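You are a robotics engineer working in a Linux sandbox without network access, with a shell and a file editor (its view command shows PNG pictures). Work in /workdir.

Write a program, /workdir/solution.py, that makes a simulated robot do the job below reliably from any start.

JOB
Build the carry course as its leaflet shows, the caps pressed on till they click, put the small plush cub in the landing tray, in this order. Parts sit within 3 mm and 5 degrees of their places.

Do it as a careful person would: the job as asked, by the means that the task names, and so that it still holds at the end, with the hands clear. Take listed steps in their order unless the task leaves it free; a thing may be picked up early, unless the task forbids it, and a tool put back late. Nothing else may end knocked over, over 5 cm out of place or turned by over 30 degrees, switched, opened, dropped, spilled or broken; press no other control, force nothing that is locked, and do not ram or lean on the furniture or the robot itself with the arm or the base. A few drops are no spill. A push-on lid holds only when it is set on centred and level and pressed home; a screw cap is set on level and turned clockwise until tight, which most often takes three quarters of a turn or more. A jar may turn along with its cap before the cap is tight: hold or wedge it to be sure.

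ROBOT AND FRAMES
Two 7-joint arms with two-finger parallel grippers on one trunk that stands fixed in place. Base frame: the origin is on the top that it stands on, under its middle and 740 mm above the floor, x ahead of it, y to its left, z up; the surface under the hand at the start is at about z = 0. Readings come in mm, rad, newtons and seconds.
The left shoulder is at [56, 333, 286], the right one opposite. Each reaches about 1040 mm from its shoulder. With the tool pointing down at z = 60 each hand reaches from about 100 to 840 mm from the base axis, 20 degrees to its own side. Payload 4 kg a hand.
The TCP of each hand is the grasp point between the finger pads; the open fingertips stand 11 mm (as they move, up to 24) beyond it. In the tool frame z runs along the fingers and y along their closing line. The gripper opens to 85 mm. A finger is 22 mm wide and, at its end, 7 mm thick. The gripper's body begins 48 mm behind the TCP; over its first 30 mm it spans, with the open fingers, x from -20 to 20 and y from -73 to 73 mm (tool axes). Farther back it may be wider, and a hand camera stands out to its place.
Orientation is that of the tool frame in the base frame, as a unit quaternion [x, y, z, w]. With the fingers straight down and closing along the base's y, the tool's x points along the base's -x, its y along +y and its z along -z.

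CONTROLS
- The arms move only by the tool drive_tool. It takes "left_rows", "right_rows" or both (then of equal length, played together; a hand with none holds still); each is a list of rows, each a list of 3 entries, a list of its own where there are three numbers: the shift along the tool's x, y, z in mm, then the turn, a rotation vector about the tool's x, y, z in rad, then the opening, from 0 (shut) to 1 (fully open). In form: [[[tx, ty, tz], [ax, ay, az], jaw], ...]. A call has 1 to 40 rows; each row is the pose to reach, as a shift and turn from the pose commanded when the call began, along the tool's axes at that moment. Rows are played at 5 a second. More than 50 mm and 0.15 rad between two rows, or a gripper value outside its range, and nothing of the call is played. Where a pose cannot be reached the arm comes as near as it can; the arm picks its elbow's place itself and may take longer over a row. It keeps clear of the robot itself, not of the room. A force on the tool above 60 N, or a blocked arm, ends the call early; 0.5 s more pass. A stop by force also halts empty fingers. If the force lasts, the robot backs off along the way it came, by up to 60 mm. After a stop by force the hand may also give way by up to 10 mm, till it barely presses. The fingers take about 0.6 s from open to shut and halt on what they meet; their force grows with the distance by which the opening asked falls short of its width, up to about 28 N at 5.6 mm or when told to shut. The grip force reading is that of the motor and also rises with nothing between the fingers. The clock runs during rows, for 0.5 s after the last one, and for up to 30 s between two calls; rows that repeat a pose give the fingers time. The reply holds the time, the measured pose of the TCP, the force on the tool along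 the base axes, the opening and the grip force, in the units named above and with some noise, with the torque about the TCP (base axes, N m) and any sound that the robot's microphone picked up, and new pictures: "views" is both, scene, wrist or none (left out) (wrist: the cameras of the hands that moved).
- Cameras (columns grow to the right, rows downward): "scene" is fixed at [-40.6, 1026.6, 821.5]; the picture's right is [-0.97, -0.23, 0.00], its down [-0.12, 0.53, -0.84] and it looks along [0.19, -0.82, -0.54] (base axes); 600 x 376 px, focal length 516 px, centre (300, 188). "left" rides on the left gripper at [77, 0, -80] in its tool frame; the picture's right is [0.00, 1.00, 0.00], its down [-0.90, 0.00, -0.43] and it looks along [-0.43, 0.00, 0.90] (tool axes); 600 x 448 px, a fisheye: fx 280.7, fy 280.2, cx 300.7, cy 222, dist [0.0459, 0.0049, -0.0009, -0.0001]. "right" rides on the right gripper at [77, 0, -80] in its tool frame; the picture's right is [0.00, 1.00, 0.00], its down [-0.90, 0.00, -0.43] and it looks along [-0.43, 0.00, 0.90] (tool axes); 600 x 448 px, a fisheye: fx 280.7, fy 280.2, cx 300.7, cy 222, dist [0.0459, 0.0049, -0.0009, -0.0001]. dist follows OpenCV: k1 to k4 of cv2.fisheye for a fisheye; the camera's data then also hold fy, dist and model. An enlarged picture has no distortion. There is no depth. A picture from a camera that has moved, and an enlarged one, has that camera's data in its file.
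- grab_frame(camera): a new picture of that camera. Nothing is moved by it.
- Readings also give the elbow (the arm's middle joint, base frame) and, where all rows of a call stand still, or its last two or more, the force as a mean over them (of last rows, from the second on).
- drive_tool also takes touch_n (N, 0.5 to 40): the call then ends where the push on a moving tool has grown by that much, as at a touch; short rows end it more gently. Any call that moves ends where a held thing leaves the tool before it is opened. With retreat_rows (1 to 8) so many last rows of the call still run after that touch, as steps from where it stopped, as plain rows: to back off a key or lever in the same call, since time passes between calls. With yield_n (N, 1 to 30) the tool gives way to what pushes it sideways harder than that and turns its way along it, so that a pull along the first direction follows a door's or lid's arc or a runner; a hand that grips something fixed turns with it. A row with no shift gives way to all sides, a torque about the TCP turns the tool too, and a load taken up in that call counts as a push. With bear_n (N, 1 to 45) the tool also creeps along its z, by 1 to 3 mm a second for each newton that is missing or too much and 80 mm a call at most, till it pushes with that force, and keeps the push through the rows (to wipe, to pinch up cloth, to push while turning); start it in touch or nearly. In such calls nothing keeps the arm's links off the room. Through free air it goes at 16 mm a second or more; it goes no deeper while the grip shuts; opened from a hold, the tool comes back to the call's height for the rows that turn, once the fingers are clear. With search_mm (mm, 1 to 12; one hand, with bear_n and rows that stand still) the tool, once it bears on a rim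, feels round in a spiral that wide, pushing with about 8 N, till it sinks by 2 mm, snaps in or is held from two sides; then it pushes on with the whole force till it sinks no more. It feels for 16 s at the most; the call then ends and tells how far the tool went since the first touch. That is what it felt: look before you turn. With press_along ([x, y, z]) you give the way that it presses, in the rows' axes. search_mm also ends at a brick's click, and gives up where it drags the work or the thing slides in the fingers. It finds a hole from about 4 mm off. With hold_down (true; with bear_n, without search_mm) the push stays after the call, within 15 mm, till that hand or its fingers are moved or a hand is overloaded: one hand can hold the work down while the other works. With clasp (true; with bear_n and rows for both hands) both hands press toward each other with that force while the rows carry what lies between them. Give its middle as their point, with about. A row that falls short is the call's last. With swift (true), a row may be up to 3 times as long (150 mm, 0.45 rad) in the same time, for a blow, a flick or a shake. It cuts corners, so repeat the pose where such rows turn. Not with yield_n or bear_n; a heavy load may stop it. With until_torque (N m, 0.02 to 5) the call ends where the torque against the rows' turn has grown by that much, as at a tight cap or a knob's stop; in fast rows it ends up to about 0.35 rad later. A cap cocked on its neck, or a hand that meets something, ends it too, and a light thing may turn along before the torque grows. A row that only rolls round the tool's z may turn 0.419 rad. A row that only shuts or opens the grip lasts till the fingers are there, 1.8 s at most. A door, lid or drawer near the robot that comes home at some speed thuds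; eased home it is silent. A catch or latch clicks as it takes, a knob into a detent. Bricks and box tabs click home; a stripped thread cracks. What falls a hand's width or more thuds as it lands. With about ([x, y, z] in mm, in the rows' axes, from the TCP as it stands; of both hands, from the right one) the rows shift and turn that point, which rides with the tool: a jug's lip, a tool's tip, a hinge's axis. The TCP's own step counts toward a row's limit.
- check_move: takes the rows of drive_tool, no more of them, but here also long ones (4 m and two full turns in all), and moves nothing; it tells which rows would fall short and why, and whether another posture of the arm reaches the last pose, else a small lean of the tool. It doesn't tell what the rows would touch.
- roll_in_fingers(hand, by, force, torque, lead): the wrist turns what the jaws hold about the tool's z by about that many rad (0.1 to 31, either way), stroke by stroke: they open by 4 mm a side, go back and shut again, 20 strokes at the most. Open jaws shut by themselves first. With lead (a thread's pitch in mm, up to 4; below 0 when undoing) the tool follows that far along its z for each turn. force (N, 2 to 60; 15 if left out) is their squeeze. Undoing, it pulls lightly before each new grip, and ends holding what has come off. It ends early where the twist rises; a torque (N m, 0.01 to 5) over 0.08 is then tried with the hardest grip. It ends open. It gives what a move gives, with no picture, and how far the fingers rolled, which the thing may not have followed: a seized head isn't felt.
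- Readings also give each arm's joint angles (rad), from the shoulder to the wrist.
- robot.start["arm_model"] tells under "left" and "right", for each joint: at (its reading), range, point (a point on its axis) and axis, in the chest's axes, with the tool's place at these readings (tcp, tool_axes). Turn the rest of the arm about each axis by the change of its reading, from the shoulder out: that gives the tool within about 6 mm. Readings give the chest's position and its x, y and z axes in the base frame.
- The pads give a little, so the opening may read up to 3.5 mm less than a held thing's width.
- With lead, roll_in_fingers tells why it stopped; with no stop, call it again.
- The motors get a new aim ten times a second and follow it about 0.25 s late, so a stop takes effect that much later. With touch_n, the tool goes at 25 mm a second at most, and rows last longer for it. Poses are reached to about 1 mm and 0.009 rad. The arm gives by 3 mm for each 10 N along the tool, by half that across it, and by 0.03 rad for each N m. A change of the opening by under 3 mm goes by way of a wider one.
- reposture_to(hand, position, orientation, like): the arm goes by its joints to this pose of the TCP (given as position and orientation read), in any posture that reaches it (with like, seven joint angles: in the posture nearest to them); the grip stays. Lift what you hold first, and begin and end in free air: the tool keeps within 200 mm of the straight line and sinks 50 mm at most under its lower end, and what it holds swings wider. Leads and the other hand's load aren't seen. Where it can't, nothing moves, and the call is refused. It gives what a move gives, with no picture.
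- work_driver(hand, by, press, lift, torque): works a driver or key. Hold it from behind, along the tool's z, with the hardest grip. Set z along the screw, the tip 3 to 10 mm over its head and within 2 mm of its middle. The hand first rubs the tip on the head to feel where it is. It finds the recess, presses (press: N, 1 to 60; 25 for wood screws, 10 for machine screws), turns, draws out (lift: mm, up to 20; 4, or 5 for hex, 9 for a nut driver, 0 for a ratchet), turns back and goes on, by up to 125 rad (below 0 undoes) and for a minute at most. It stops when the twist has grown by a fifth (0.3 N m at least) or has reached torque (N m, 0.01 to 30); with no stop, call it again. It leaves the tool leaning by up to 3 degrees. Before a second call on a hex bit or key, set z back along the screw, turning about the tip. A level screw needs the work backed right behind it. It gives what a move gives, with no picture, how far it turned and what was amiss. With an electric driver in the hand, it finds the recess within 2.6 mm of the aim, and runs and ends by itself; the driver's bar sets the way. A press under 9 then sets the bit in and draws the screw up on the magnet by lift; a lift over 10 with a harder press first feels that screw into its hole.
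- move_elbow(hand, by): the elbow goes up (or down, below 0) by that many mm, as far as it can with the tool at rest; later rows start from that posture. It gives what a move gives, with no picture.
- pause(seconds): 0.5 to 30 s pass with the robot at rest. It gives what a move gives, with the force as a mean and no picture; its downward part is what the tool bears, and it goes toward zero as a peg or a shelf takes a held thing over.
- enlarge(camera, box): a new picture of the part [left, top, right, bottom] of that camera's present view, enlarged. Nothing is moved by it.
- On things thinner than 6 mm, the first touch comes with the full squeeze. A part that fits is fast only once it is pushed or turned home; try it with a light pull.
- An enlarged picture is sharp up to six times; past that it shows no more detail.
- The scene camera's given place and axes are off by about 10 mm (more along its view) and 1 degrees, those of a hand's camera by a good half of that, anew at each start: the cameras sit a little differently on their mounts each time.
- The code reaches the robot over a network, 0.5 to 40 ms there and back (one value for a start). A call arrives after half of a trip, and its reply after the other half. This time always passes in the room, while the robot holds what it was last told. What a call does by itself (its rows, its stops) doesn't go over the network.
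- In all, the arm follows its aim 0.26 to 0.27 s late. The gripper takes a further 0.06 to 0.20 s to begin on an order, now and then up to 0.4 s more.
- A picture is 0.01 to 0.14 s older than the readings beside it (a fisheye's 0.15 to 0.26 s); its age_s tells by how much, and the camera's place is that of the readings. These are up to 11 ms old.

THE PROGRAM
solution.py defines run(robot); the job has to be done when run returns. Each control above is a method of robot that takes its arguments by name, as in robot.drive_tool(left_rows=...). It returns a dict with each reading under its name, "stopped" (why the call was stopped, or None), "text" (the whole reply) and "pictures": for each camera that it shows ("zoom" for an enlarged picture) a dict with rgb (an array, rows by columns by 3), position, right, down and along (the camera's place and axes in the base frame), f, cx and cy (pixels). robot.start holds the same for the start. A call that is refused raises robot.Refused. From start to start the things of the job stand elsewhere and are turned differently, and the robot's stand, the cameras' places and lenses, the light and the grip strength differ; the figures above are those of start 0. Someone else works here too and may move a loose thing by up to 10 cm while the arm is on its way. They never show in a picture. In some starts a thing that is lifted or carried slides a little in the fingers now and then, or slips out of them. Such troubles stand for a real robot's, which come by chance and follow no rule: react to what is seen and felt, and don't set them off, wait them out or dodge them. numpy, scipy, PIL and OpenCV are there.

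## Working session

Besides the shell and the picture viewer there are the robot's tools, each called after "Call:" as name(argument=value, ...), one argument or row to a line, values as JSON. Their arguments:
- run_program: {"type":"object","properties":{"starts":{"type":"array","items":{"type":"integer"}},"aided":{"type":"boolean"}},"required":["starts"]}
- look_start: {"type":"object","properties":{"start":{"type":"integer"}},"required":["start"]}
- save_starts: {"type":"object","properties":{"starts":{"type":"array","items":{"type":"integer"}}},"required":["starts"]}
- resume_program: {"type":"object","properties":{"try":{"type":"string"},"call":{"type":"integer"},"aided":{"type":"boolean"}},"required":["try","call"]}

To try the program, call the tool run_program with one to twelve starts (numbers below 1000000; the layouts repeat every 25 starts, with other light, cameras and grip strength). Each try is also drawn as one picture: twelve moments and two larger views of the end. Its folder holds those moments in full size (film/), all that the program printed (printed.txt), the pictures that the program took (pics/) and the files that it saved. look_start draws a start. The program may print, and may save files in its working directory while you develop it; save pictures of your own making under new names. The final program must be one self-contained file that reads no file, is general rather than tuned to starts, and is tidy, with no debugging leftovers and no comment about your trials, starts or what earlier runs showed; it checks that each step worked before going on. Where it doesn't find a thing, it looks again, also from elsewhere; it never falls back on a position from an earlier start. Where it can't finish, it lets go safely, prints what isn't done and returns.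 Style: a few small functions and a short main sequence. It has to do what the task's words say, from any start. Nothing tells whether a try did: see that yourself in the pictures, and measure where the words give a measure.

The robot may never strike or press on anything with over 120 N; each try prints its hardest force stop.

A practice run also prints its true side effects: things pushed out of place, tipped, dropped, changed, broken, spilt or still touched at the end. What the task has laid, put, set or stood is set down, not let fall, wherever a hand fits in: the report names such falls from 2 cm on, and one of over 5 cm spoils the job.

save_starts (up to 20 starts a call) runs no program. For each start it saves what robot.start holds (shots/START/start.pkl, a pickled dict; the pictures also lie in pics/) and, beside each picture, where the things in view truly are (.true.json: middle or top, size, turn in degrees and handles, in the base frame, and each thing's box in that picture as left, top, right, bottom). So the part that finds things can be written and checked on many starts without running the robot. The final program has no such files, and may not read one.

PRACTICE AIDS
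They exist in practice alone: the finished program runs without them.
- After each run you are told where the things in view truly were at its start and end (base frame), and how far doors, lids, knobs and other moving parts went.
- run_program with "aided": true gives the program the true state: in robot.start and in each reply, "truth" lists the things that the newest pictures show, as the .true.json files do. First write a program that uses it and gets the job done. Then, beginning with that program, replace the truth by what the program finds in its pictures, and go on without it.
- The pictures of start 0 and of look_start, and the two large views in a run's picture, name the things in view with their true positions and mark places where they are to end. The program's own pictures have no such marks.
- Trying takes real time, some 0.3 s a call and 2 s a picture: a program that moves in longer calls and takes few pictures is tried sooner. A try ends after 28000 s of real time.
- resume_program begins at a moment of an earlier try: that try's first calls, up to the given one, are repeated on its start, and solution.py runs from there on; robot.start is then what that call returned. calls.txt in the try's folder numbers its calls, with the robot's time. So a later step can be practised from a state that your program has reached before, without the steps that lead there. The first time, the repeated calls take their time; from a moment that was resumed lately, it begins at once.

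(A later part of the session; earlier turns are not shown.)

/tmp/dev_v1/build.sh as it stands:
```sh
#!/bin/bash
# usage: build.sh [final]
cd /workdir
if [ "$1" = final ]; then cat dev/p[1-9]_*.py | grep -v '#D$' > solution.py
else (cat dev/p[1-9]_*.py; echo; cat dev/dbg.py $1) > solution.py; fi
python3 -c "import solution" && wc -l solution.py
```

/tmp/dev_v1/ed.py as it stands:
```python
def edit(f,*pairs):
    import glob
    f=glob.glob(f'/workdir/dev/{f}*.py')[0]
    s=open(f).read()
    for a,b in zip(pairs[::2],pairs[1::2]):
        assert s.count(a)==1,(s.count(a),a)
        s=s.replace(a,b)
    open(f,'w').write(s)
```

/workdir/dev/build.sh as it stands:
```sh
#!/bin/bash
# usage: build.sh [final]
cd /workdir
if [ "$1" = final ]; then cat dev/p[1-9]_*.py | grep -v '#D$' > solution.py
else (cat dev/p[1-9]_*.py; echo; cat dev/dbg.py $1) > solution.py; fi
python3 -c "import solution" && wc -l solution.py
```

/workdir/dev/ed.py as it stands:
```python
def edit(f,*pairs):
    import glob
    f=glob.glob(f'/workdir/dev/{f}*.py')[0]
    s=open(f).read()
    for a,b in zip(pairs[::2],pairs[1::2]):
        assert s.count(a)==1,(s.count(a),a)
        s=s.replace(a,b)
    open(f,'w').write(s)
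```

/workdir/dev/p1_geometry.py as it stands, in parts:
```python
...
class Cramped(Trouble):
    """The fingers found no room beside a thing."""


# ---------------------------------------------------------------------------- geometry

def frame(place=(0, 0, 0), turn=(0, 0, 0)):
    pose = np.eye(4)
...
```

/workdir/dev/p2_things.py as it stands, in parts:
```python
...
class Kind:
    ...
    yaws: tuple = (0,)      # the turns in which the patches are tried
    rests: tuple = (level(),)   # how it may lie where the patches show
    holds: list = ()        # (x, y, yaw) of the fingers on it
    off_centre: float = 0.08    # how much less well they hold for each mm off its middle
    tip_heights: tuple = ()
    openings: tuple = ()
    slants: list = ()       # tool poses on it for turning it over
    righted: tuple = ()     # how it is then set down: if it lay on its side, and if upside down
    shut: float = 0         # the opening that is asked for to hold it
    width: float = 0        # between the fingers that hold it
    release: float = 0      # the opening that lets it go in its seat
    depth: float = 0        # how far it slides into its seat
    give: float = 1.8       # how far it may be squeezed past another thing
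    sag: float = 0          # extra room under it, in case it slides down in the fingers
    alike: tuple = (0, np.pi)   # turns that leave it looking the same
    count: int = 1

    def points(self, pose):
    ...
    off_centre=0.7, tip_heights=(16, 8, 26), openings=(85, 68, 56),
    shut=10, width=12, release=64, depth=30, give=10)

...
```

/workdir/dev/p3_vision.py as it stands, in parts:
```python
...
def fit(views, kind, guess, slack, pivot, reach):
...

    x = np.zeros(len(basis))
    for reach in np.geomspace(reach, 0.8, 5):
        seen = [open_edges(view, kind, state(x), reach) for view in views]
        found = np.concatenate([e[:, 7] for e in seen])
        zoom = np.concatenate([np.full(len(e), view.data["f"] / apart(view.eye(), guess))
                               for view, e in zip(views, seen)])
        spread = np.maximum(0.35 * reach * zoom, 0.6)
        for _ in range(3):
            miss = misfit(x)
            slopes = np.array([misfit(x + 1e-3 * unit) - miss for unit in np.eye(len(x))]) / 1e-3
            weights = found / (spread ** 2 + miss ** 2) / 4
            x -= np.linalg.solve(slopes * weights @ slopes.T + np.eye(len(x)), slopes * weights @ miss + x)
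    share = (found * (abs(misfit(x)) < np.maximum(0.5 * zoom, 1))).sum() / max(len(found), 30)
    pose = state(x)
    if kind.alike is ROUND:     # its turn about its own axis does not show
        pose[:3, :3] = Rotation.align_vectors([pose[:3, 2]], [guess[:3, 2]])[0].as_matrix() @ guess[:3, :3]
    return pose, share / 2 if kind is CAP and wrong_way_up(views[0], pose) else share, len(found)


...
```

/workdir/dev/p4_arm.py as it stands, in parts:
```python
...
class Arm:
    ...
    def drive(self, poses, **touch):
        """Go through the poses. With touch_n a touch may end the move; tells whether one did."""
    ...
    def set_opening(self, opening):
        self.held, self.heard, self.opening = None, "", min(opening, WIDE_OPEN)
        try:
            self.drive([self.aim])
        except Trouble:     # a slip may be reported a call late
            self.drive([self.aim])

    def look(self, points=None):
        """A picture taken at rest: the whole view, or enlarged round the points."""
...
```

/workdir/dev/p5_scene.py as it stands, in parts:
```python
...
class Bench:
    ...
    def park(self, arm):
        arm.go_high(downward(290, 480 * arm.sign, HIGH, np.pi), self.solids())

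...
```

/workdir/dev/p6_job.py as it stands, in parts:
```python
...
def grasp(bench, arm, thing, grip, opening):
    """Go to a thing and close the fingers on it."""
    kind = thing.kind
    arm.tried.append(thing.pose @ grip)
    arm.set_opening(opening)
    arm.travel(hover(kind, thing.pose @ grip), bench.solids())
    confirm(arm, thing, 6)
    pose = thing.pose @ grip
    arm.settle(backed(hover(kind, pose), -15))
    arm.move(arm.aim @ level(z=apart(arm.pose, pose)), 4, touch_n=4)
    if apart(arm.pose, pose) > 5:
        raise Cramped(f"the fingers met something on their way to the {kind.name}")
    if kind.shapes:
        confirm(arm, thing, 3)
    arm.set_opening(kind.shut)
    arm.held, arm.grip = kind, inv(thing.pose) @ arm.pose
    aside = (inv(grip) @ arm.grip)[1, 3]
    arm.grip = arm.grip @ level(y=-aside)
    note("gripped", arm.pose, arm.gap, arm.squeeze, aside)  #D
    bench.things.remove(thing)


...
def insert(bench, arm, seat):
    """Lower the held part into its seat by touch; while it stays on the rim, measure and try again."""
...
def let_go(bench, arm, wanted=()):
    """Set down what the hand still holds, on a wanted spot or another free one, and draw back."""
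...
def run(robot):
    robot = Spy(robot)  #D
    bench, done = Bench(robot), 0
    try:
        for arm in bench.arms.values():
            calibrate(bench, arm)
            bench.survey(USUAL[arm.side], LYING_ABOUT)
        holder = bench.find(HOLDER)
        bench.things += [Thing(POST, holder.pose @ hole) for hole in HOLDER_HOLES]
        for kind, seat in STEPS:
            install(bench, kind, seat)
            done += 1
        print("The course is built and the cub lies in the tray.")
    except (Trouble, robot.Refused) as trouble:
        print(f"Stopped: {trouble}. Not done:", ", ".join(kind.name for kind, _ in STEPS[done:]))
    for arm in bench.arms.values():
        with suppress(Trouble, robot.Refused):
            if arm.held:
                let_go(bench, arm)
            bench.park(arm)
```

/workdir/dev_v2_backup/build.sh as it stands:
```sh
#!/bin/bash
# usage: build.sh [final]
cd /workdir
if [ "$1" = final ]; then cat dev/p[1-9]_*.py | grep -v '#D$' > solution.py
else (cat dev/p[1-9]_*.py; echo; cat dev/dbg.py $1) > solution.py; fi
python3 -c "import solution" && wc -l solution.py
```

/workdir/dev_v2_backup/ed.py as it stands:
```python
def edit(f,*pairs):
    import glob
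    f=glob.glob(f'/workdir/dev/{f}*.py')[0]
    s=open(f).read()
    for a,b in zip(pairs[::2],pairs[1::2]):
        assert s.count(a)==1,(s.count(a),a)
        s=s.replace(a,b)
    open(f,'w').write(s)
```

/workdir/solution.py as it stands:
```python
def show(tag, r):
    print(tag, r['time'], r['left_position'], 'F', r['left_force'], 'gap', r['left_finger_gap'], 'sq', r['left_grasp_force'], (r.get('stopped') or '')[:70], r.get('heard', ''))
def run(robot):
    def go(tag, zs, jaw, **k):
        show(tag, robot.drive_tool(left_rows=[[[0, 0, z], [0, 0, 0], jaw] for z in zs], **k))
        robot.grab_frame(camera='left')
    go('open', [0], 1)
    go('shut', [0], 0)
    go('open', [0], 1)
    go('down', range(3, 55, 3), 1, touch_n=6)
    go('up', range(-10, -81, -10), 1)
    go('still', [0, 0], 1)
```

View /workdir/v/last6.png

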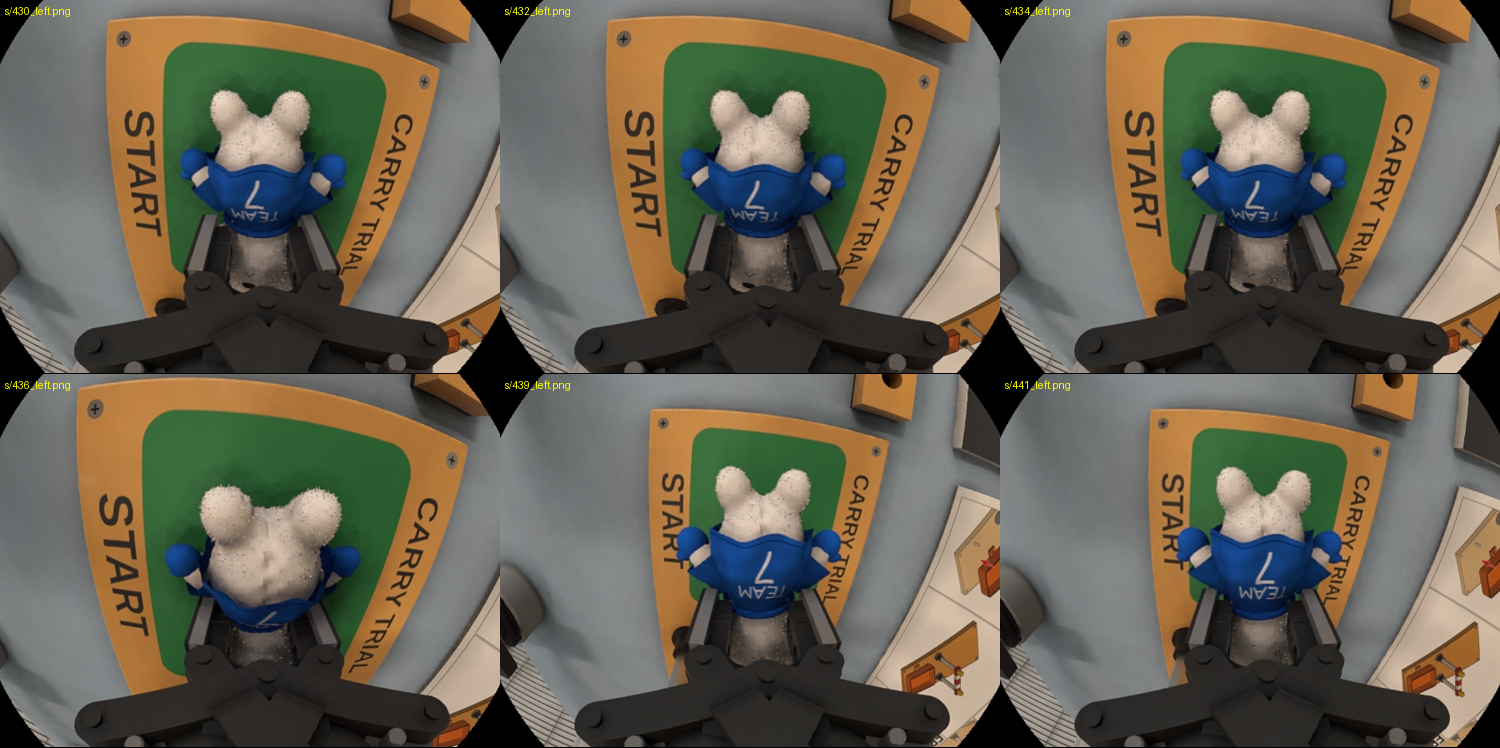

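```bash
cd /workdir && rm -rf dev_v9_backup && cp -r dev dev_v9_backup && python3 - <<'E'
import sys
sys.path.insert(0,'dev')
from ed import edit
edit('p1_','''    """The fingers found no room beside a thing."""
''','''    """The fingers found no room beside a thing."""


class Jammed(Exception):
    """The fingers do not open, so it is not safe to go on."""
''')
edit('p2_','''    shut: float = 0         # the opening that is asked for to hold it
''','''    shut: tuple = (0,)      # the openings that are asked for, one after another, to hold it
''')
edit('p2_','shut=10, width=12,','shut=(32, 22, 14), width=15,')
edit('p4_','''        try:
            self.drive([self.aim])
        except Trouble:     # a slip may be reported a call late
            self.drive([self.aim])
''','''        for _ in range(3):
            with suppress(Trouble):     # a slip may be reported a call late
                self.drive([self.aim])
                if not self.jammed():
                    return
        raise Jammed(f"the {self.side} fingers are jammed")

    def jammed(self):
        return self.gap < 1 < self.opening
''')
edit('p6_','''    arm.set_opening(kind.shut)
''','''    for narrower in kind.shut:
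        arm.set_opening(narrower)
''')
edit('p6_','except (Trouble, robot.Refused) as trouble:','except (Trouble, Jammed, robot.Refused) as trouble:')
edit('p6_','''        with suppress(Trouble, robot.Refused):
            if arm.held:
                let_go(bench, arm)
            bench.park(arm)''','''        with suppress(Trouble, Jammed, robot.Refused):
            if arm.held:
                let_go(bench, arm)
            if not arm.jammed():        # else it would lift what is caught in it
                bench.park(arm)''')
E
grep -n "\.shut\|self.opening\b.*=" dev/p[1-9]_*.py | cut -c1-160
dev/build.sh final && cp solution.py dev/final_v10.py && awk 'length>120' solution.py
cat >> solution.py <<'E'

def calibrate(bench, arm):
    bench.arms['left'].set_opening(14)
E
```

```text
dev/p4_arm.py:13:        self.opening, self.board = WIDE_OPEN, None
dev/p4_arm.py:79:        self.held, self.heard, self.opening = None, "", min(opening, WIDE_OPEN)
dev/p6_job.py:42:    for narrower in kind.shut:
1356 solution.py
```

Call:
resume_program(
  try="039_start500",
  call=383,
)

```text
start 500: the program crashed; ended at 515 s after 0 calls; force stops 1, the hardest at 60 N; side effects: plush cub is still touched; picture: runs/046_start500/film.png
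truly, at the start (base frame, mm): hurdle post middle [400.0, 322.0, 69.0], turned -90.0 degrees; hurdle post middle [400.0, 258.0, 69.0], turned -90.0 degrees; striped crossbar middle [83.0, 141.0, 6.0], turned -121.0 degrees; landing tray middle [283.0, -396.0, 17.0], turned -175.0 degrees; post cap middle [297.0, 323.0, 11.0], turned -62.0 degrees; post cap middle [449.0, 68.0, 11.0], turned 142.0 degrees; small plush cub middle [320.0, 122.0, 36.0]; landing tray top [283.0, -396.0, 4.0], turned -175.0 degrees; course leaflet middle [601.0, -17.0, 133.0], turned -91.0 degrees; black lab book middle [630.0, 340.0, 7.0], turned -87.0 degrees
truly, at the end (base frame, mm): hurdle post middle [262.0, 0.0, 81.0], turned -90.0 degrees; hurdle post middle [378.0, 0.0, 81.0], turned -60.0 degrees; striped crossbar middle [320.0, 0.0, 127.0], turned 90.0 degrees; landing tray middle [320.0, -126.0, 33.0], turned 90.0 degrees; post cap middle [262.0, 0.0, 144.0], turned -63.0 degrees; post cap middle [378.0, 0.0, 144.0], turned -157.0 degrees; small plush cub middle [316.0, 118.0, 36.0]; landing tray top [320.0, -126.0, 20.0], turned -90.0 degrees; course leaflet middle [601.0, -17.0, 133.0], turned -91.0 degrees; black lab book middle [630.0, 340.0, 7.0], turned -87.0 degrees
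Traceback (most recent call last):
  File "solution.py", line 1338, in run
    bench, done = Bench(robot), 0
                  ~~~~~^^^^^^^
  File "solution.py", line 850, in __init__
    self.arms = {side: Arm(robot, side) for side in ("right", "left")}
                       ~~~^^^^^^^^^^^^^
  File "solution.py", line 614, in __init__
    self.sample = robot.start["pictures"][side]
                  ~~~~~~~~~~~~~~~~~~~~~~~^^^^^^
KeyError: 'right'
```

```bash
cd /workdir && cp dev/final_v10.py solution.py && md5sum solution.py && grep -n -B14 "does not go into" runs/040_start522/log.txt | cut -c1-210
```

```text
e7a31b51f32efeab7e5121cc55854cd8  solution.py
82-[162 223s] chosen left 18.47 (152.4,277.8,30.9 y96.9 t36.0) (267.6,0.7,151.9 y-0.1 t36.0) 38
83-[166 229s]    drive left {'touch_n': 8} [157.1, 244.1, 80.5] F [-0.2, 0.1, -0.7] gap 38.6  
84-[168 230s] measure crossbar (145.9,330.6,0.0 y96.9 t0.0) -> (145.6,329.8,0.0 y97.0 t0.0) 0.89
85-[169 231s]    drive left {'touch_n': 6} [154.7, 251.1, 67.3] F [0.3, 0.0, 0.0] gap 38.6  
86-[170 234s]    drive left {'touch_n': 4} [151.8, 277.9, 31.3] F [0.7, 0.2, 0.2] gap 38.6  
87-[172 235s] measure crossbar (145.6,329.8,0.0 y97.0 t0.0) -> (145.9,329.3,0.0 y97.1 t0.0) 0.79
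88-[173 236s] gripped (151.9,277.6,31.5 y97.0 t36.0) 22.2 20.9 0.43
89-[177 243s]    drive left {'touch_n': 8} [269.0, 0.8, 203.7] F [0.5, 1.5, -1.2] gap 22.2  
90-[179 244s] measure crossbar (321.0,1.0,172.2 y0.1 t0.2) -> (320.4,0.7,172.3 y-0.3 t0.1) 0.45
91-[180 246s]    drive left {'touch_n': 6} [269.0, 0.9, 203.6] F [0.5, 0.3, 0.2] gap 22.2  
92-[181 248s]    drive left {'touch_n': 6} [268.6, 1.3, 179.6] F [-0.3, -0.2, -0.5] gap 22.2  
93-[182 249s] entry (269.3,0.6,152.2 y0.3 t36.1) (269.9,0.6,179.6 y0.0 t36.0)
94-[183 250s]    drive left {'touch_n': 6} [270.4, -0.1, 176.8] F [-0.6, -0.3, 0.2] gap 22.2 row 6 (left hand): the force on the tool changed by as much as was as 
95-[186 252s] measure crossbar (321.5,0.2,155.8 y0.0 t0.1) -> (314.4,0.0,146.5 y-0.3 t15.1) 0.64
96:[186 252s] !!!! the crossbar does not go into its place; trying again
```

```bash
cd /workdir && cp dev/final_v10.py solution.py && cat >> solution.py <<'E'

def calibrate(bench, arm):
    bench.arms['left'].set_opening(14)
_run = run
def run(robot):
    robot.start['pictures'] = {s: robot.grab_frame(camera=s)['pictures'][s] for s in ('left', 'right')}
    _run(robot)
E
```

```text
(no output)
```

Call:
resume_program(
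  try="039_start500",
  call=383,
)

```text
start 500: the program ran to its end; ended at 522 s after 5 calls; force stops 1, the hardest at 60 N; side effects: plush cub is still touched; picture: runs/047_start500/film.png
truly, at the start (base frame, mm): hurdle post middle [400.0, 322.0, 69.0], turned -90.0 degrees; hurdle post middle [400.0, 258.0, 69.0], turned -90.0 degrees; striped crossbar middle [83.0, 141.0, 6.0], turned -121.0 degrees; landing tray middle [283.0, -396.0, 17.0], turned -175.0 degrees; post cap middle [297.0, 323.0, 11.0], turned -62.0 degrees; post cap middle [449.0, 68.0, 11.0], turned 142.0 degrees; small plush cub middle [320.0, 122.0, 36.0]; landing tray top [283.0, -396.0, 4.0], turned -175.0 degrees; course leaflet middle [601.0, -17.0, 133.0], turned -91.0 degrees; black lab book middle [630.0, 340.0, 7.0], turned -87.0 degrees
truly, at the end (base frame, mm): hurdle post middle [262.0, 0.0, 81.0], turned -90.0 degrees; hurdle post middle [378.0, 0.0, 81.0], turned -60.0 degrees; striped crossbar middle [320.0, 0.0, 127.0], turned 90.0 degrees; landing tray middle [320.0, -126.0, 33.0], turned 90.0 degrees; post cap middle [262.0, 0.0, 144.0], turned -63.0 degrees; post cap middle [378.0, 0.0, 144.0], turned -157.0 degrees; small plush cub middle [316.0, 118.0, 36.0]; landing tray top [320.0, -126.0, 20.0], turned -90.0 degrees; course leaflet middle [601.0, -17.0, 133.0], turned -91.0 degrees; black lab book middle [630.0, 340.0, 7.0], turned -87.0 degrees
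Stopped: the left fingers are jammed. Not done: post, post, crossbar, cap, cap, tray, cub
```

```bash
cd /workdir && cp dev/final_v10.py solution.py && md5sum solution.py && diff dev/final_v9.py solution.py
```

```text
e7a31b51f32efeab7e5121cc55854cd8  solution.py
26a27,30
> class Jammed(Exception):
>     """The fingers do not open, so it is not safe to go on."""
> 
> 
136c140
<     shut: float = 0         # the opening that is asked for to hold it
---
>     shut: tuple = (0,)      # the openings that are asked for, one after another, to hold it
296c300
<     shut=10, width=12, release=64, depth=30, give=10)
---
>     shut=(32, 22, 14), width=15, release=64, depth=30, give=10)
670,673c674,682
<         try:
<             self.drive([self.aim])
<         except Trouble:     # a slip may be reported a call late
<             self.drive([self.aim])
---
>         for _ in range(3):
>             with suppress(Trouble):     # a slip may be reported a call late
>                 self.drive([self.aim])
>                 if not self.jammed():
>                     return
>         raise Jammed(f"the {self.side} fingers are jammed")
> 
>     def jammed(self):
>         return self.gap < 1 < self.opening
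1114c1123,1124
<     arm.set_opening(kind.shut)
---
>     for narrower in kind.shut:
>         arm.set_opening(narrower)
1339c1349
<     except (Trouble, robot.Refused) as trouble:
---
>     except (Trouble, Jammed, robot.Refused) as trouble:
1342c1352
<         with suppress(Trouble, robot.Refused):
---
>         with suppress(Trouble, Jammed, robot.Refused):
1345c1355,1356
<             bench.park(arm)
---
>             if not arm.jammed():        # else it would lift what is caught in it
>                 bench.park(arm)
```

Call:
run_program(
  starts=[600,601,602,603,605,607,613,615,616,618,619,622],
)

```text
start 600: the program ran to its end; ended at 557 s after 388 calls; force stops 0; side effects: none; picture: runs/048_start600/film.png
truly, at the start (base frame, mm): hurdle post middle [400.0, 322.0, 69.0], turned -90.0 degrees; hurdle post middle [400.0, 258.0, 69.0], turned -90.0 degrees; striped crossbar middle [83.0, 141.0, 6.0], turned -121.0 degrees; landing tray middle [283.0, -396.0, 17.0], turned -175.0 degrees; post cap middle [297.0, 323.0, 11.0], turned -62.0 degrees; post cap middle [449.0, 68.0, 11.0], turned 142.0 degrees; small plush cub middle [320.0, 122.0, 36.0]; landing tray top [283.0, -396.0, 4.0], turned -175.0 degrees; course leaflet middle [601.0, -17.0, 133.0], turned -91.0 degrees; black lab book middle [630.0, 340.0, 7.0], turned -87.0 degrees
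truly, at the end (base frame, mm): hurdle post middle [262.0, 0.0, 81.0], turned 177.0 degrees; hurdle post middle [378.0, 0.0, 81.0], turned -68.0 degrees; striped crossbar middle [320.0, -1.0, 127.0], turned 90.0 degrees; landing tray middle [320.0, -126.0, 33.0], turned 90.0 degrees; post cap middle [262.0, 0.0, 144.0], turned -62.0 degrees; post cap middle [378.0, 0.0, 144.0], turned -158.0 degrees; small plush cub middle [320.0, -121.0, 40.0]; landing tray top [320.0, -126.0, 20.0], turned -90.0 degrees
the post is not in the fingers; trying again
The course is built and the cub lies in the tray.

start 601: the program ran to its end; ended at 690 s after 485 calls; force stops 0; side effects: none; picture: runs/048_start601/film.png
truly, at the start (base frame, mm): hurdle post middle [400.0, 322.0, 69.0], turned -90.0 degrees; hurdle post middle [400.0, 258.0, 69.0], turned -90.0 degrees; striped crossbar middle [274.0, 296.0, 6.0], turned 71.0 degrees; landing tray middle [302.0, -408.0, 17.0], turned -43.0 degrees; post cap middle [328.0, 365.0, 11.0], turned 172.0 degrees; post cap middle [464.0, 101.0, 11.0], turned -85.0 degrees; small plush cub middle [320.0, 122.0, 36.0]; landing tray top [302.0, -408.0, 4.0], turned -43.0 degrees; course leaflet middle [613.0, -22.0, 133.0], turned -91.0 degrees; black lab book middle [630.0, 340.0, 7.0], turned -87.0 degrees
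truly, at the end (base frame, mm): hurdle post middle [262.0, 0.0, 81.0], turned -120.0 degrees; hurdle post middle [378.0, -1.0, 81.0], turned -71.0 degrees; striped crossbar middle [320.0, -1.0, 127.0], turned 90.0 degrees; landing tray middle [320.0, -126.0, 33.0], turned -90.0 degrees; post cap middle [262.0, 0.0, 144.0], turned -145.0 degrees; post cap middle [378.0, -1.0, 144.0], turned -85.0 degrees; small plush cub middle [321.0, -121.0, 40.0]; landing tray top [320.0, -126.0, 20.0], turned -90.0 degrees
the cap is not in the fingers; trying again
The course is built and the cub lies in the tray.

start 602: the program ran to its end; ended at 576 s after 406 calls; force stops 0; side effects: none; picture: runs/048_start602/film.png
truly, at the start (base frame, mm): hurdle post middle [400.0, 322.0, 69.0], turned -90.0 degrees; hurdle post middle [400.0, 258.0, 69.0], turned -90.0 degrees; striped crossbar middle [67.0, 163.0, 6.0], turned 151.0 degrees; landing tray middle [356.0, -364.0, 17.0], turned -113.0 degrees; post cap middle [443.0, 108.0, 11.0], turned 143.0 degrees; post cap middle [243.0, 402.0, 11.0], turned 64.0 degrees; small plush cub middle [320.0, 122.0, 36.0]; landing tray top [356.0, -364.0, 4.0], turned -113.0 degrees; course leaflet middle [598.0, -18.0, 133.0], turned -93.0 degrees; black lab book middle [630.0, 340.0, 7.0], turned -87.0 degrees
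truly, at the end (base frame, mm): hurdle post middle [262.0, -1.0, 81.0], turned -60.0 degrees; hurdle post middle [378.0, 0.0, 81.0], turned -61.0 degrees; striped crossbar middle [320.0, 0.0, 127.0], turned 91.0 degrees; landing tray middle [320.0, -126.0, 33.0], turned -90.0 degrees; post cap middle [378.0, 0.0, 144.0], turned 144.0 degrees; post cap middle [262.0, 0.0, 144.0], turned 34.0 degrees; small plush cub middle [320.0, -123.0, 40.0]; landing tray top [320.0, -126.0, 20.0], turned -90.0 degrees
the fingers met something on their way to the crossbar; trying again
The course is built and the cub lies in the tray.

start 603: the program ran to its end; ended at 469 s after 337 calls; force stops 0; side effects: none; picture: runs/048_start603/film.png
truly, at the start (base frame, mm): hurdle post middle [300.0, 322.0, 69.0], turned -90.0 degrees; hurdle post middle [300.0, 258.0, 69.0], turned -90.0 degrees; striped crossbar middle [191.0, 366.0, 6.0], turned 132.0 degrees; landing tray middle [258.0, -345.0, 17.0], turned 22.0 degrees; post cap middle [337.0, 372.0, 11.0], turned 62.0 degrees; post cap middle [44.0, 110.0, 11.0], turned 164.0 degrees; small plush cub middle [220.0, 122.0, 36.0]; landing tray top [258.0, -345.0, 4.0], turned 22.0 degrees; course leaflet middle [542.0, -23.0, 133.0], turned -81.0 degrees; black lab book middle [530.0, 340.0, 7.0], turned -87.0 degrees
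truly, at the end (base frame, mm): hurdle post middle [162.0, 0.0, 81.0], turned -120.0 degrees; hurdle post middle [278.0, 0.0, 81.0], turned -60.0 degrees; striped crossbar middle [220.0, 0.0, 127.0], turned 90.0 degrees; landing tray middle [219.0, -125.0, 33.0], turned -90.0 degrees; post cap middle [278.0, 0.0, 144.0], turned 2.0 degrees; post cap middle [162.0, 0.0, 144.0], turned -167.0 degrees; small plush cub middle [220.0, -121.0, 40.0]; landing tray top [219.0, -125.0, 20.0], turned -90.0 degrees; white lab book middle [530.0, -450.0, 7.0], turned -94.0 degrees; black lab book middle [530.0, 340.0, 7.0], turned -87.0 degrees
The course is built and the cub lies in the tray.

start 605: the program ran to its end; ended at 563 s after 401 calls; force stops 0; side effects: none; picture: runs/048_start605/film.png
truly, at the start (base frame, mm): hurdle post middle [400.0, 322.0, 69.0], turned -90.0 degrees; hurdle post middle [400.0, 258.0, 69.0], turned -90.0 degrees; striped crossbar middle [285.0, 349.0, 6.0], turned 16.0 degrees; landing tray middle [259.0, -415.0, 17.0], turned 9.0 degrees; post cap middle [83.0, 182.0, 11.0], turned 63.0 degrees; post cap middle [154.0, 363.0, 11.0], turned 167.0 degrees; small plush cub middle [320.0, 122.0, 36.0]; landing tray top [259.0, -415.0, 4.0], turned 9.0 degrees; course leaflet middle [532.0, -41.0, 133.0], turned -90.0 degrees; black lab book middle [630.0, 340.0, 7.0], turned -87.0 degrees
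truly, at the end (base frame, mm): hurdle post middle [262.0, 0.0, 81.0], turned -156.0 degrees; hurdle post middle [378.0, 0.0, 81.0], turned -58.0 degrees; striped crossbar middle [320.0, 0.0, 127.0], turned -90.0 degrees; landing tray middle [320.0, -125.0, 33.0], turned -90.0 degrees; post cap middle [378.0, 0.0, 144.0], turned -27.0 degrees; post cap middle [262.0, 0.0, 144.0], turned -13.0 degrees; small plush cub middle [320.0, -122.0, 40.0]; landing tray top [320.0, -125.0, 20.0], turned -90.0 degrees
the crossbar is not in the fingers; trying again
The course is built and the cub lies in the tray.

start 607: the program ran to its end; ended at 450 s after 326 calls; force stops 0; side effects: none; picture: runs/048_start607/film.png
truly, at the start (base frame, mm): hurdle post middle [400.0, 322.0, 69.0], turned -90.0 degrees; hurdle post middle [400.0, 258.0, 69.0], turned -90.0 degrees; striped crossbar middle [312.0, 361.0, 6.0], turned -10.0 degrees; landing tray middle [317.0, -364.0, 17.0], turned 70.0 degrees; post cap middle [450.0, 242.0, 11.0], turned -94.0 degrees; post cap middle [443.0, 97.0, 11.0], turned -65.0 degrees; small plush cub middle [320.0, 122.0, 36.0]; landing tray top [317.0, -364.0, 4.0], turned 70.0 degrees; course leaflet middle [638.0, -68.0, 133.0], turned -92.0 degrees; black lab book middle [630.0, 340.0, 7.0], turned -87.0 degrees
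truly, at the end (base frame, mm): hurdle post middle [262.0, 0.0, 81.0], turned -60.0 degrees; hurdle post middle [378.0, 0.0, 81.0], turned -60.0 degrees; striped crossbar middle [319.0, -1.0, 127.0], turned -90.0 degrees; landing tray middle [320.0, -126.0, 33.0], turned 90.0 degrees; post cap middle [377.0, 0.0, 144.0], turned -155.0 degrees; post cap middle [262.0, 0.0, 144.0], turned -125.0 degrees; small plush cub middle [320.0, -122.0, 40.0]; landing tray top [320.0, -126.0, 20.0], turned -90.0 degrees
The course is built and the cub lies in the tray.

start 613: the program ran to its end; ended at 487 s after 363 calls; force stops 0; side effects: none; picture: runs/048_start613/film.png
truly, at the start (base frame, mm): hurdle post middle [400.0, 322.0, 69.0], turned -90.0 degrees; hurdle post middle [400.0, 258.0, 69.0], turned -90.0 degrees; striped crossbar middle [335.0, 357.0, 6.0], turned -175.0 degrees; landing tray middle [262.0, -352.0, 17.0], turned 15.0 degrees; post cap middle [206.0, 327.0, 11.0], turned 40.0 degrees; post cap middle [425.0, 204.0, 11.0], turned -123.0 degrees; small plush cub middle [320.0, 122.0, 36.0]; landing tray top [262.0, -352.0, 4.0], turned 15.0 degrees; course leaflet middle [579.0, -30.0, 133.0], turned -92.0 degrees; black lab book middle [630.0, 340.0, 7.0], turned -87.0 degrees
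truly, at the end (base frame, mm): hurdle post middle [262.0, 0.0, 81.0], turned -120.0 degrees; hurdle post middle [378.0, 0.0, 81.0], turned -60.0 degrees; striped crossbar middle [320.0, -1.0, 127.0], turned 90.0 degrees; landing tray middle [320.0, -125.0, 33.0], turned -90.0 degrees; post cap middle [262.0, 0.0, 144.0], turned 28.0 degrees; post cap middle [378.0, 0.0, 144.0], turned -151.0 degrees; small plush cub middle [320.0, -118.0, 40.0]; landing tray top [320.0, -125.0, 20.0], turned -90.0 degrees
the cap is no longer where it was; trying again
The course is built and the cub lies in the tray.

start 615: the program ran to its end; ended at 581 s after 418 calls; force stops 0; side effects: none; picture: runs/048_start615/film.png
truly, at the start (base frame, mm): hurdle post middle [400.0, 322.0, 69.0], turned -90.0 degrees; hurdle post middle [400.0, 258.0, 69.0], turned -90.0 degrees; striped crossbar middle [232.0, 345.0, 6.0], turned -89.0 degrees; landing tray middle [225.0, -381.0, 17.0], turned -91.0 degrees; post cap middle [171.0, 158.0, 11.0], turned -156.0 degrees; post cap middle [194.0, 56.0, 11.0], turned -30.0 degrees; small plush cub middle [320.0, 122.0, 36.0]; landing tray top [225.0, -381.0, 4.0], turned -91.0 degrees; course leaflet middle [634.0, -50.0, 133.0], turned -109.0 degrees; black lab book middle [630.0, 340.0, 7.0], turned -87.0 degrees
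truly, at the end (base frame, mm): hurdle post middle [262.0, 0.0, 81.0], turned -120.0 degrees; hurdle post middle [378.0, 0.0, 81.0], turned -67.0 degrees; striped crossbar middle [320.0, 0.0, 127.0], turned -90.0 degrees; landing tray middle [320.0, -126.0, 33.0], turned -90.0 degrees; post cap middle [262.0, 0.0, 144.0], turned -67.0 degrees; post cap middle [378.0, 0.0, 144.0], turned 25.0 degrees; small plush cub middle [320.0, -122.0, 40.0]; landing tray top [320.0, -126.0, 20.0], turned -90.0 degrees
the cap is not in the fingers; trying again
the tray is no longer where it was; trying again
The course is built and the cub lies in the tray.

start 616: the program ran to its end; ended at 667 s after 470 calls; force stops 0; side effects: none; picture: runs/048_start616/film.png
truly, at the start (base frame, mm): hurdle post middle [400.0, 322.0, 69.0], turned -90.0 degrees; hurdle post middle [400.0, 258.0, 69.0], turned -90.0 degrees; striped crossbar middle [71.0, 182.0, 6.0], turned 109.0 degrees; landing tray middle [239.0, -394.0, 17.0], turned 81.0 degrees; post cap middle [194.0, -38.0, 11.0], turned -23.0 degrees; post cap middle [231.0, 342.0, 11.0], turned 39.0 degrees; small plush cub middle [320.0, 122.0, 36.0]; landing tray top [239.0, -394.0, 4.0], turned 81.0 degrees; course leaflet middle [570.0, -58.0, 133.0], turned -103.0 degrees; black lab book middle [630.0, 340.0, 7.0], turned -87.0 degrees; white lab book middle [630.0, -450.0, 7.0], turned -94.0 degrees
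truly, at the end (base frame, mm): hurdle post middle [262.0, 0.0, 81.0], turned -143.0 degrees; hurdle post middle [378.0, 0.0, 81.0], turned -61.0 degrees; striped crossbar middle [320.0, 0.0, 127.0], turned 90.0 degrees; landing tray middle [320.0, -125.0, 33.0], turned 90.0 degrees; post cap middle [378.0, 0.0, 144.0], turned 9.0 degrees; post cap middle [262.0, 0.0, 144.0], turned 99.0 degrees; small plush cub middle [320.0, -122.0, 40.0]; landing tray top [320.0, -125.0, 20.0], turned -90.0 degrees
the cap is not in the fingers; trying again
The course is built and the cub lies in the tray.

start 618: the program ran to its end; ended at 498 s after 362 calls; force stops 0; side effects: none; picture: runs/048_start618/film.png
truly, at the start (base frame, mm): hurdle post middle [400.0, 322.0, 69.0], turned -90.0 degrees; hurdle post middle [400.0, 258.0, 69.0], turned -90.0 degrees; striped crossbar middle [459.0, 119.0, 6.0], turned -13.0 degrees; landing tray middle [291.0, -368.0, 17.0], turned 138.0 degrees; post cap middle [317.0, 317.0, 11.0], turned -6.0 degrees; post cap middle [159.0, 294.0, 11.0], turned -57.0 degrees; small plush cub middle [320.0, 122.0, 36.0]; landing tray top [291.0, -368.0, 4.0], turned 138.0 degrees; black lab book middle [630.0, 340.0, 7.0], turned -87.0 degrees; course leaflet middle [625.0, -43.0, 133.0], turned -96.0 degrees
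truly, at the end (base frame, mm): hurdle post middle [262.0, 0.0, 81.0], turned -120.0 degrees; hurdle post middle [378.0, 0.0, 81.0], turned -60.0 degrees; striped crossbar middle [320.0, 0.0, 127.0], turned 90.0 degrees; landing tray middle [320.0, -126.0, 33.0], turned 90.0 degrees; post cap middle [378.0, 0.0, 144.0], turned -6.0 degrees; post cap middle [262.0, 0.0, 144.0], turned 153.0 degrees; small plush cub middle [320.0, -122.0, 40.0]; landing tray top [320.0, -126.0, 20.0], turned -90.0 degrees
The course is built and the cub lies in the tray.

start 619: the program ran to its end; ended at 478 s after 339 calls; force stops 0; side effects: none; picture: runs/048_start619/film.png
truly, at the start (base frame, mm): hurdle post middle [400.0, 322.0, 69.0], turned -90.0 degrees; hurdle post middle [400.0, 258.0, 69.0], turned -90.0 degrees; striped crossbar middle [268.0, 324.0, 6.0], turned 59.0 degrees; landing tray middle [358.0, -379.0, 17.0], turned 19.0 degrees; post cap middle [440.0, 377.0, 11.0], turned 19.0 degrees; post cap middle [96.0, 11.0, 11.0], turned -3.0 degrees; small plush cub middle [320.0, 122.0, 36.0]; landing tray top [358.0, -379.0, 4.0], turned 19.0 degrees; course leaflet middle [572.0, -55.0, 133.0], turned -89.0 degrees; black lab book middle [630.0, 340.0, 7.0], turned -87.0 degrees
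truly, at the end (base frame, mm): hurdle post middle [262.0, 0.0, 81.0], turned -120.0 degrees; hurdle post middle [378.0, 0.0, 81.0], turned -60.0 degrees; striped crossbar middle [320.0, 0.0, 127.0], turned 89.0 degrees; landing tray middle [320.0, -126.0, 33.0], turned -90.0 degrees; post cap middle [378.0, 0.0, 144.0], turned -69.0 degrees; post cap middle [262.0, 0.0, 144.0], turned 57.0 degrees; small plush cub middle [320.0, -122.0, 40.0]; landing tray top [320.0, -126.0, 20.0], turned -90.0 degrees
The course is built and the cub lies in the tray.

start 622: the program ran to its end; ended at 523 s after 384 calls; force stops 0; side effects: none; picture: runs/048_start622/film.png
truly, at the start (base frame, mm): hurdle post middle [400.0, 322.0, 69.0], turned -90.0 degrees; hurdle post middle [400.0, 258.0, 69.0], turned -90.0 degrees; striped crossbar middle [145.0, 329.0, 6.0], turned -173.0 degrees; landing tray middle [231.0, -360.0, 17.0], turned -37.0 degrees; post cap middle [457.0, 103.0, 11.0], turned -139.0 degrees; post cap middle [141.0, 102.0, 11.0], turned -153.0 degrees; small plush cub middle [320.0, 122.0, 36.0]; landing tray top [231.0, -360.0, 4.0], turned -37.0 degrees; course leaflet middle [619.0, -33.0, 133.0], turned -84.0 degrees; black lab book middle [630.0, 340.0, 7.0], turned -87.0 degrees
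truly, at the end (base frame, mm): hurdle post middle [262.0, 0.0, 81.0], turned -150.0 degrees; hurdle post middle [378.0, 0.0, 81.0], turned -60.0 degrees; striped crossbar middle [319.0, 0.0, 127.0], turned -90.0 degrees; landing tray middle [320.0, -125.0, 33.0], turned -90.0 degrees; post cap middle [378.0, 0.0, 144.0], turned -108.0 degrees; post cap middle [262.0, 0.0, 144.0], turned -64.0 degrees; small plush cub middle [320.0, -120.0, 40.0]; landing tray top [320.0, -125.0, 20.0], turned -90.0 degrees
The course is built and the cub lies in the tray.
```

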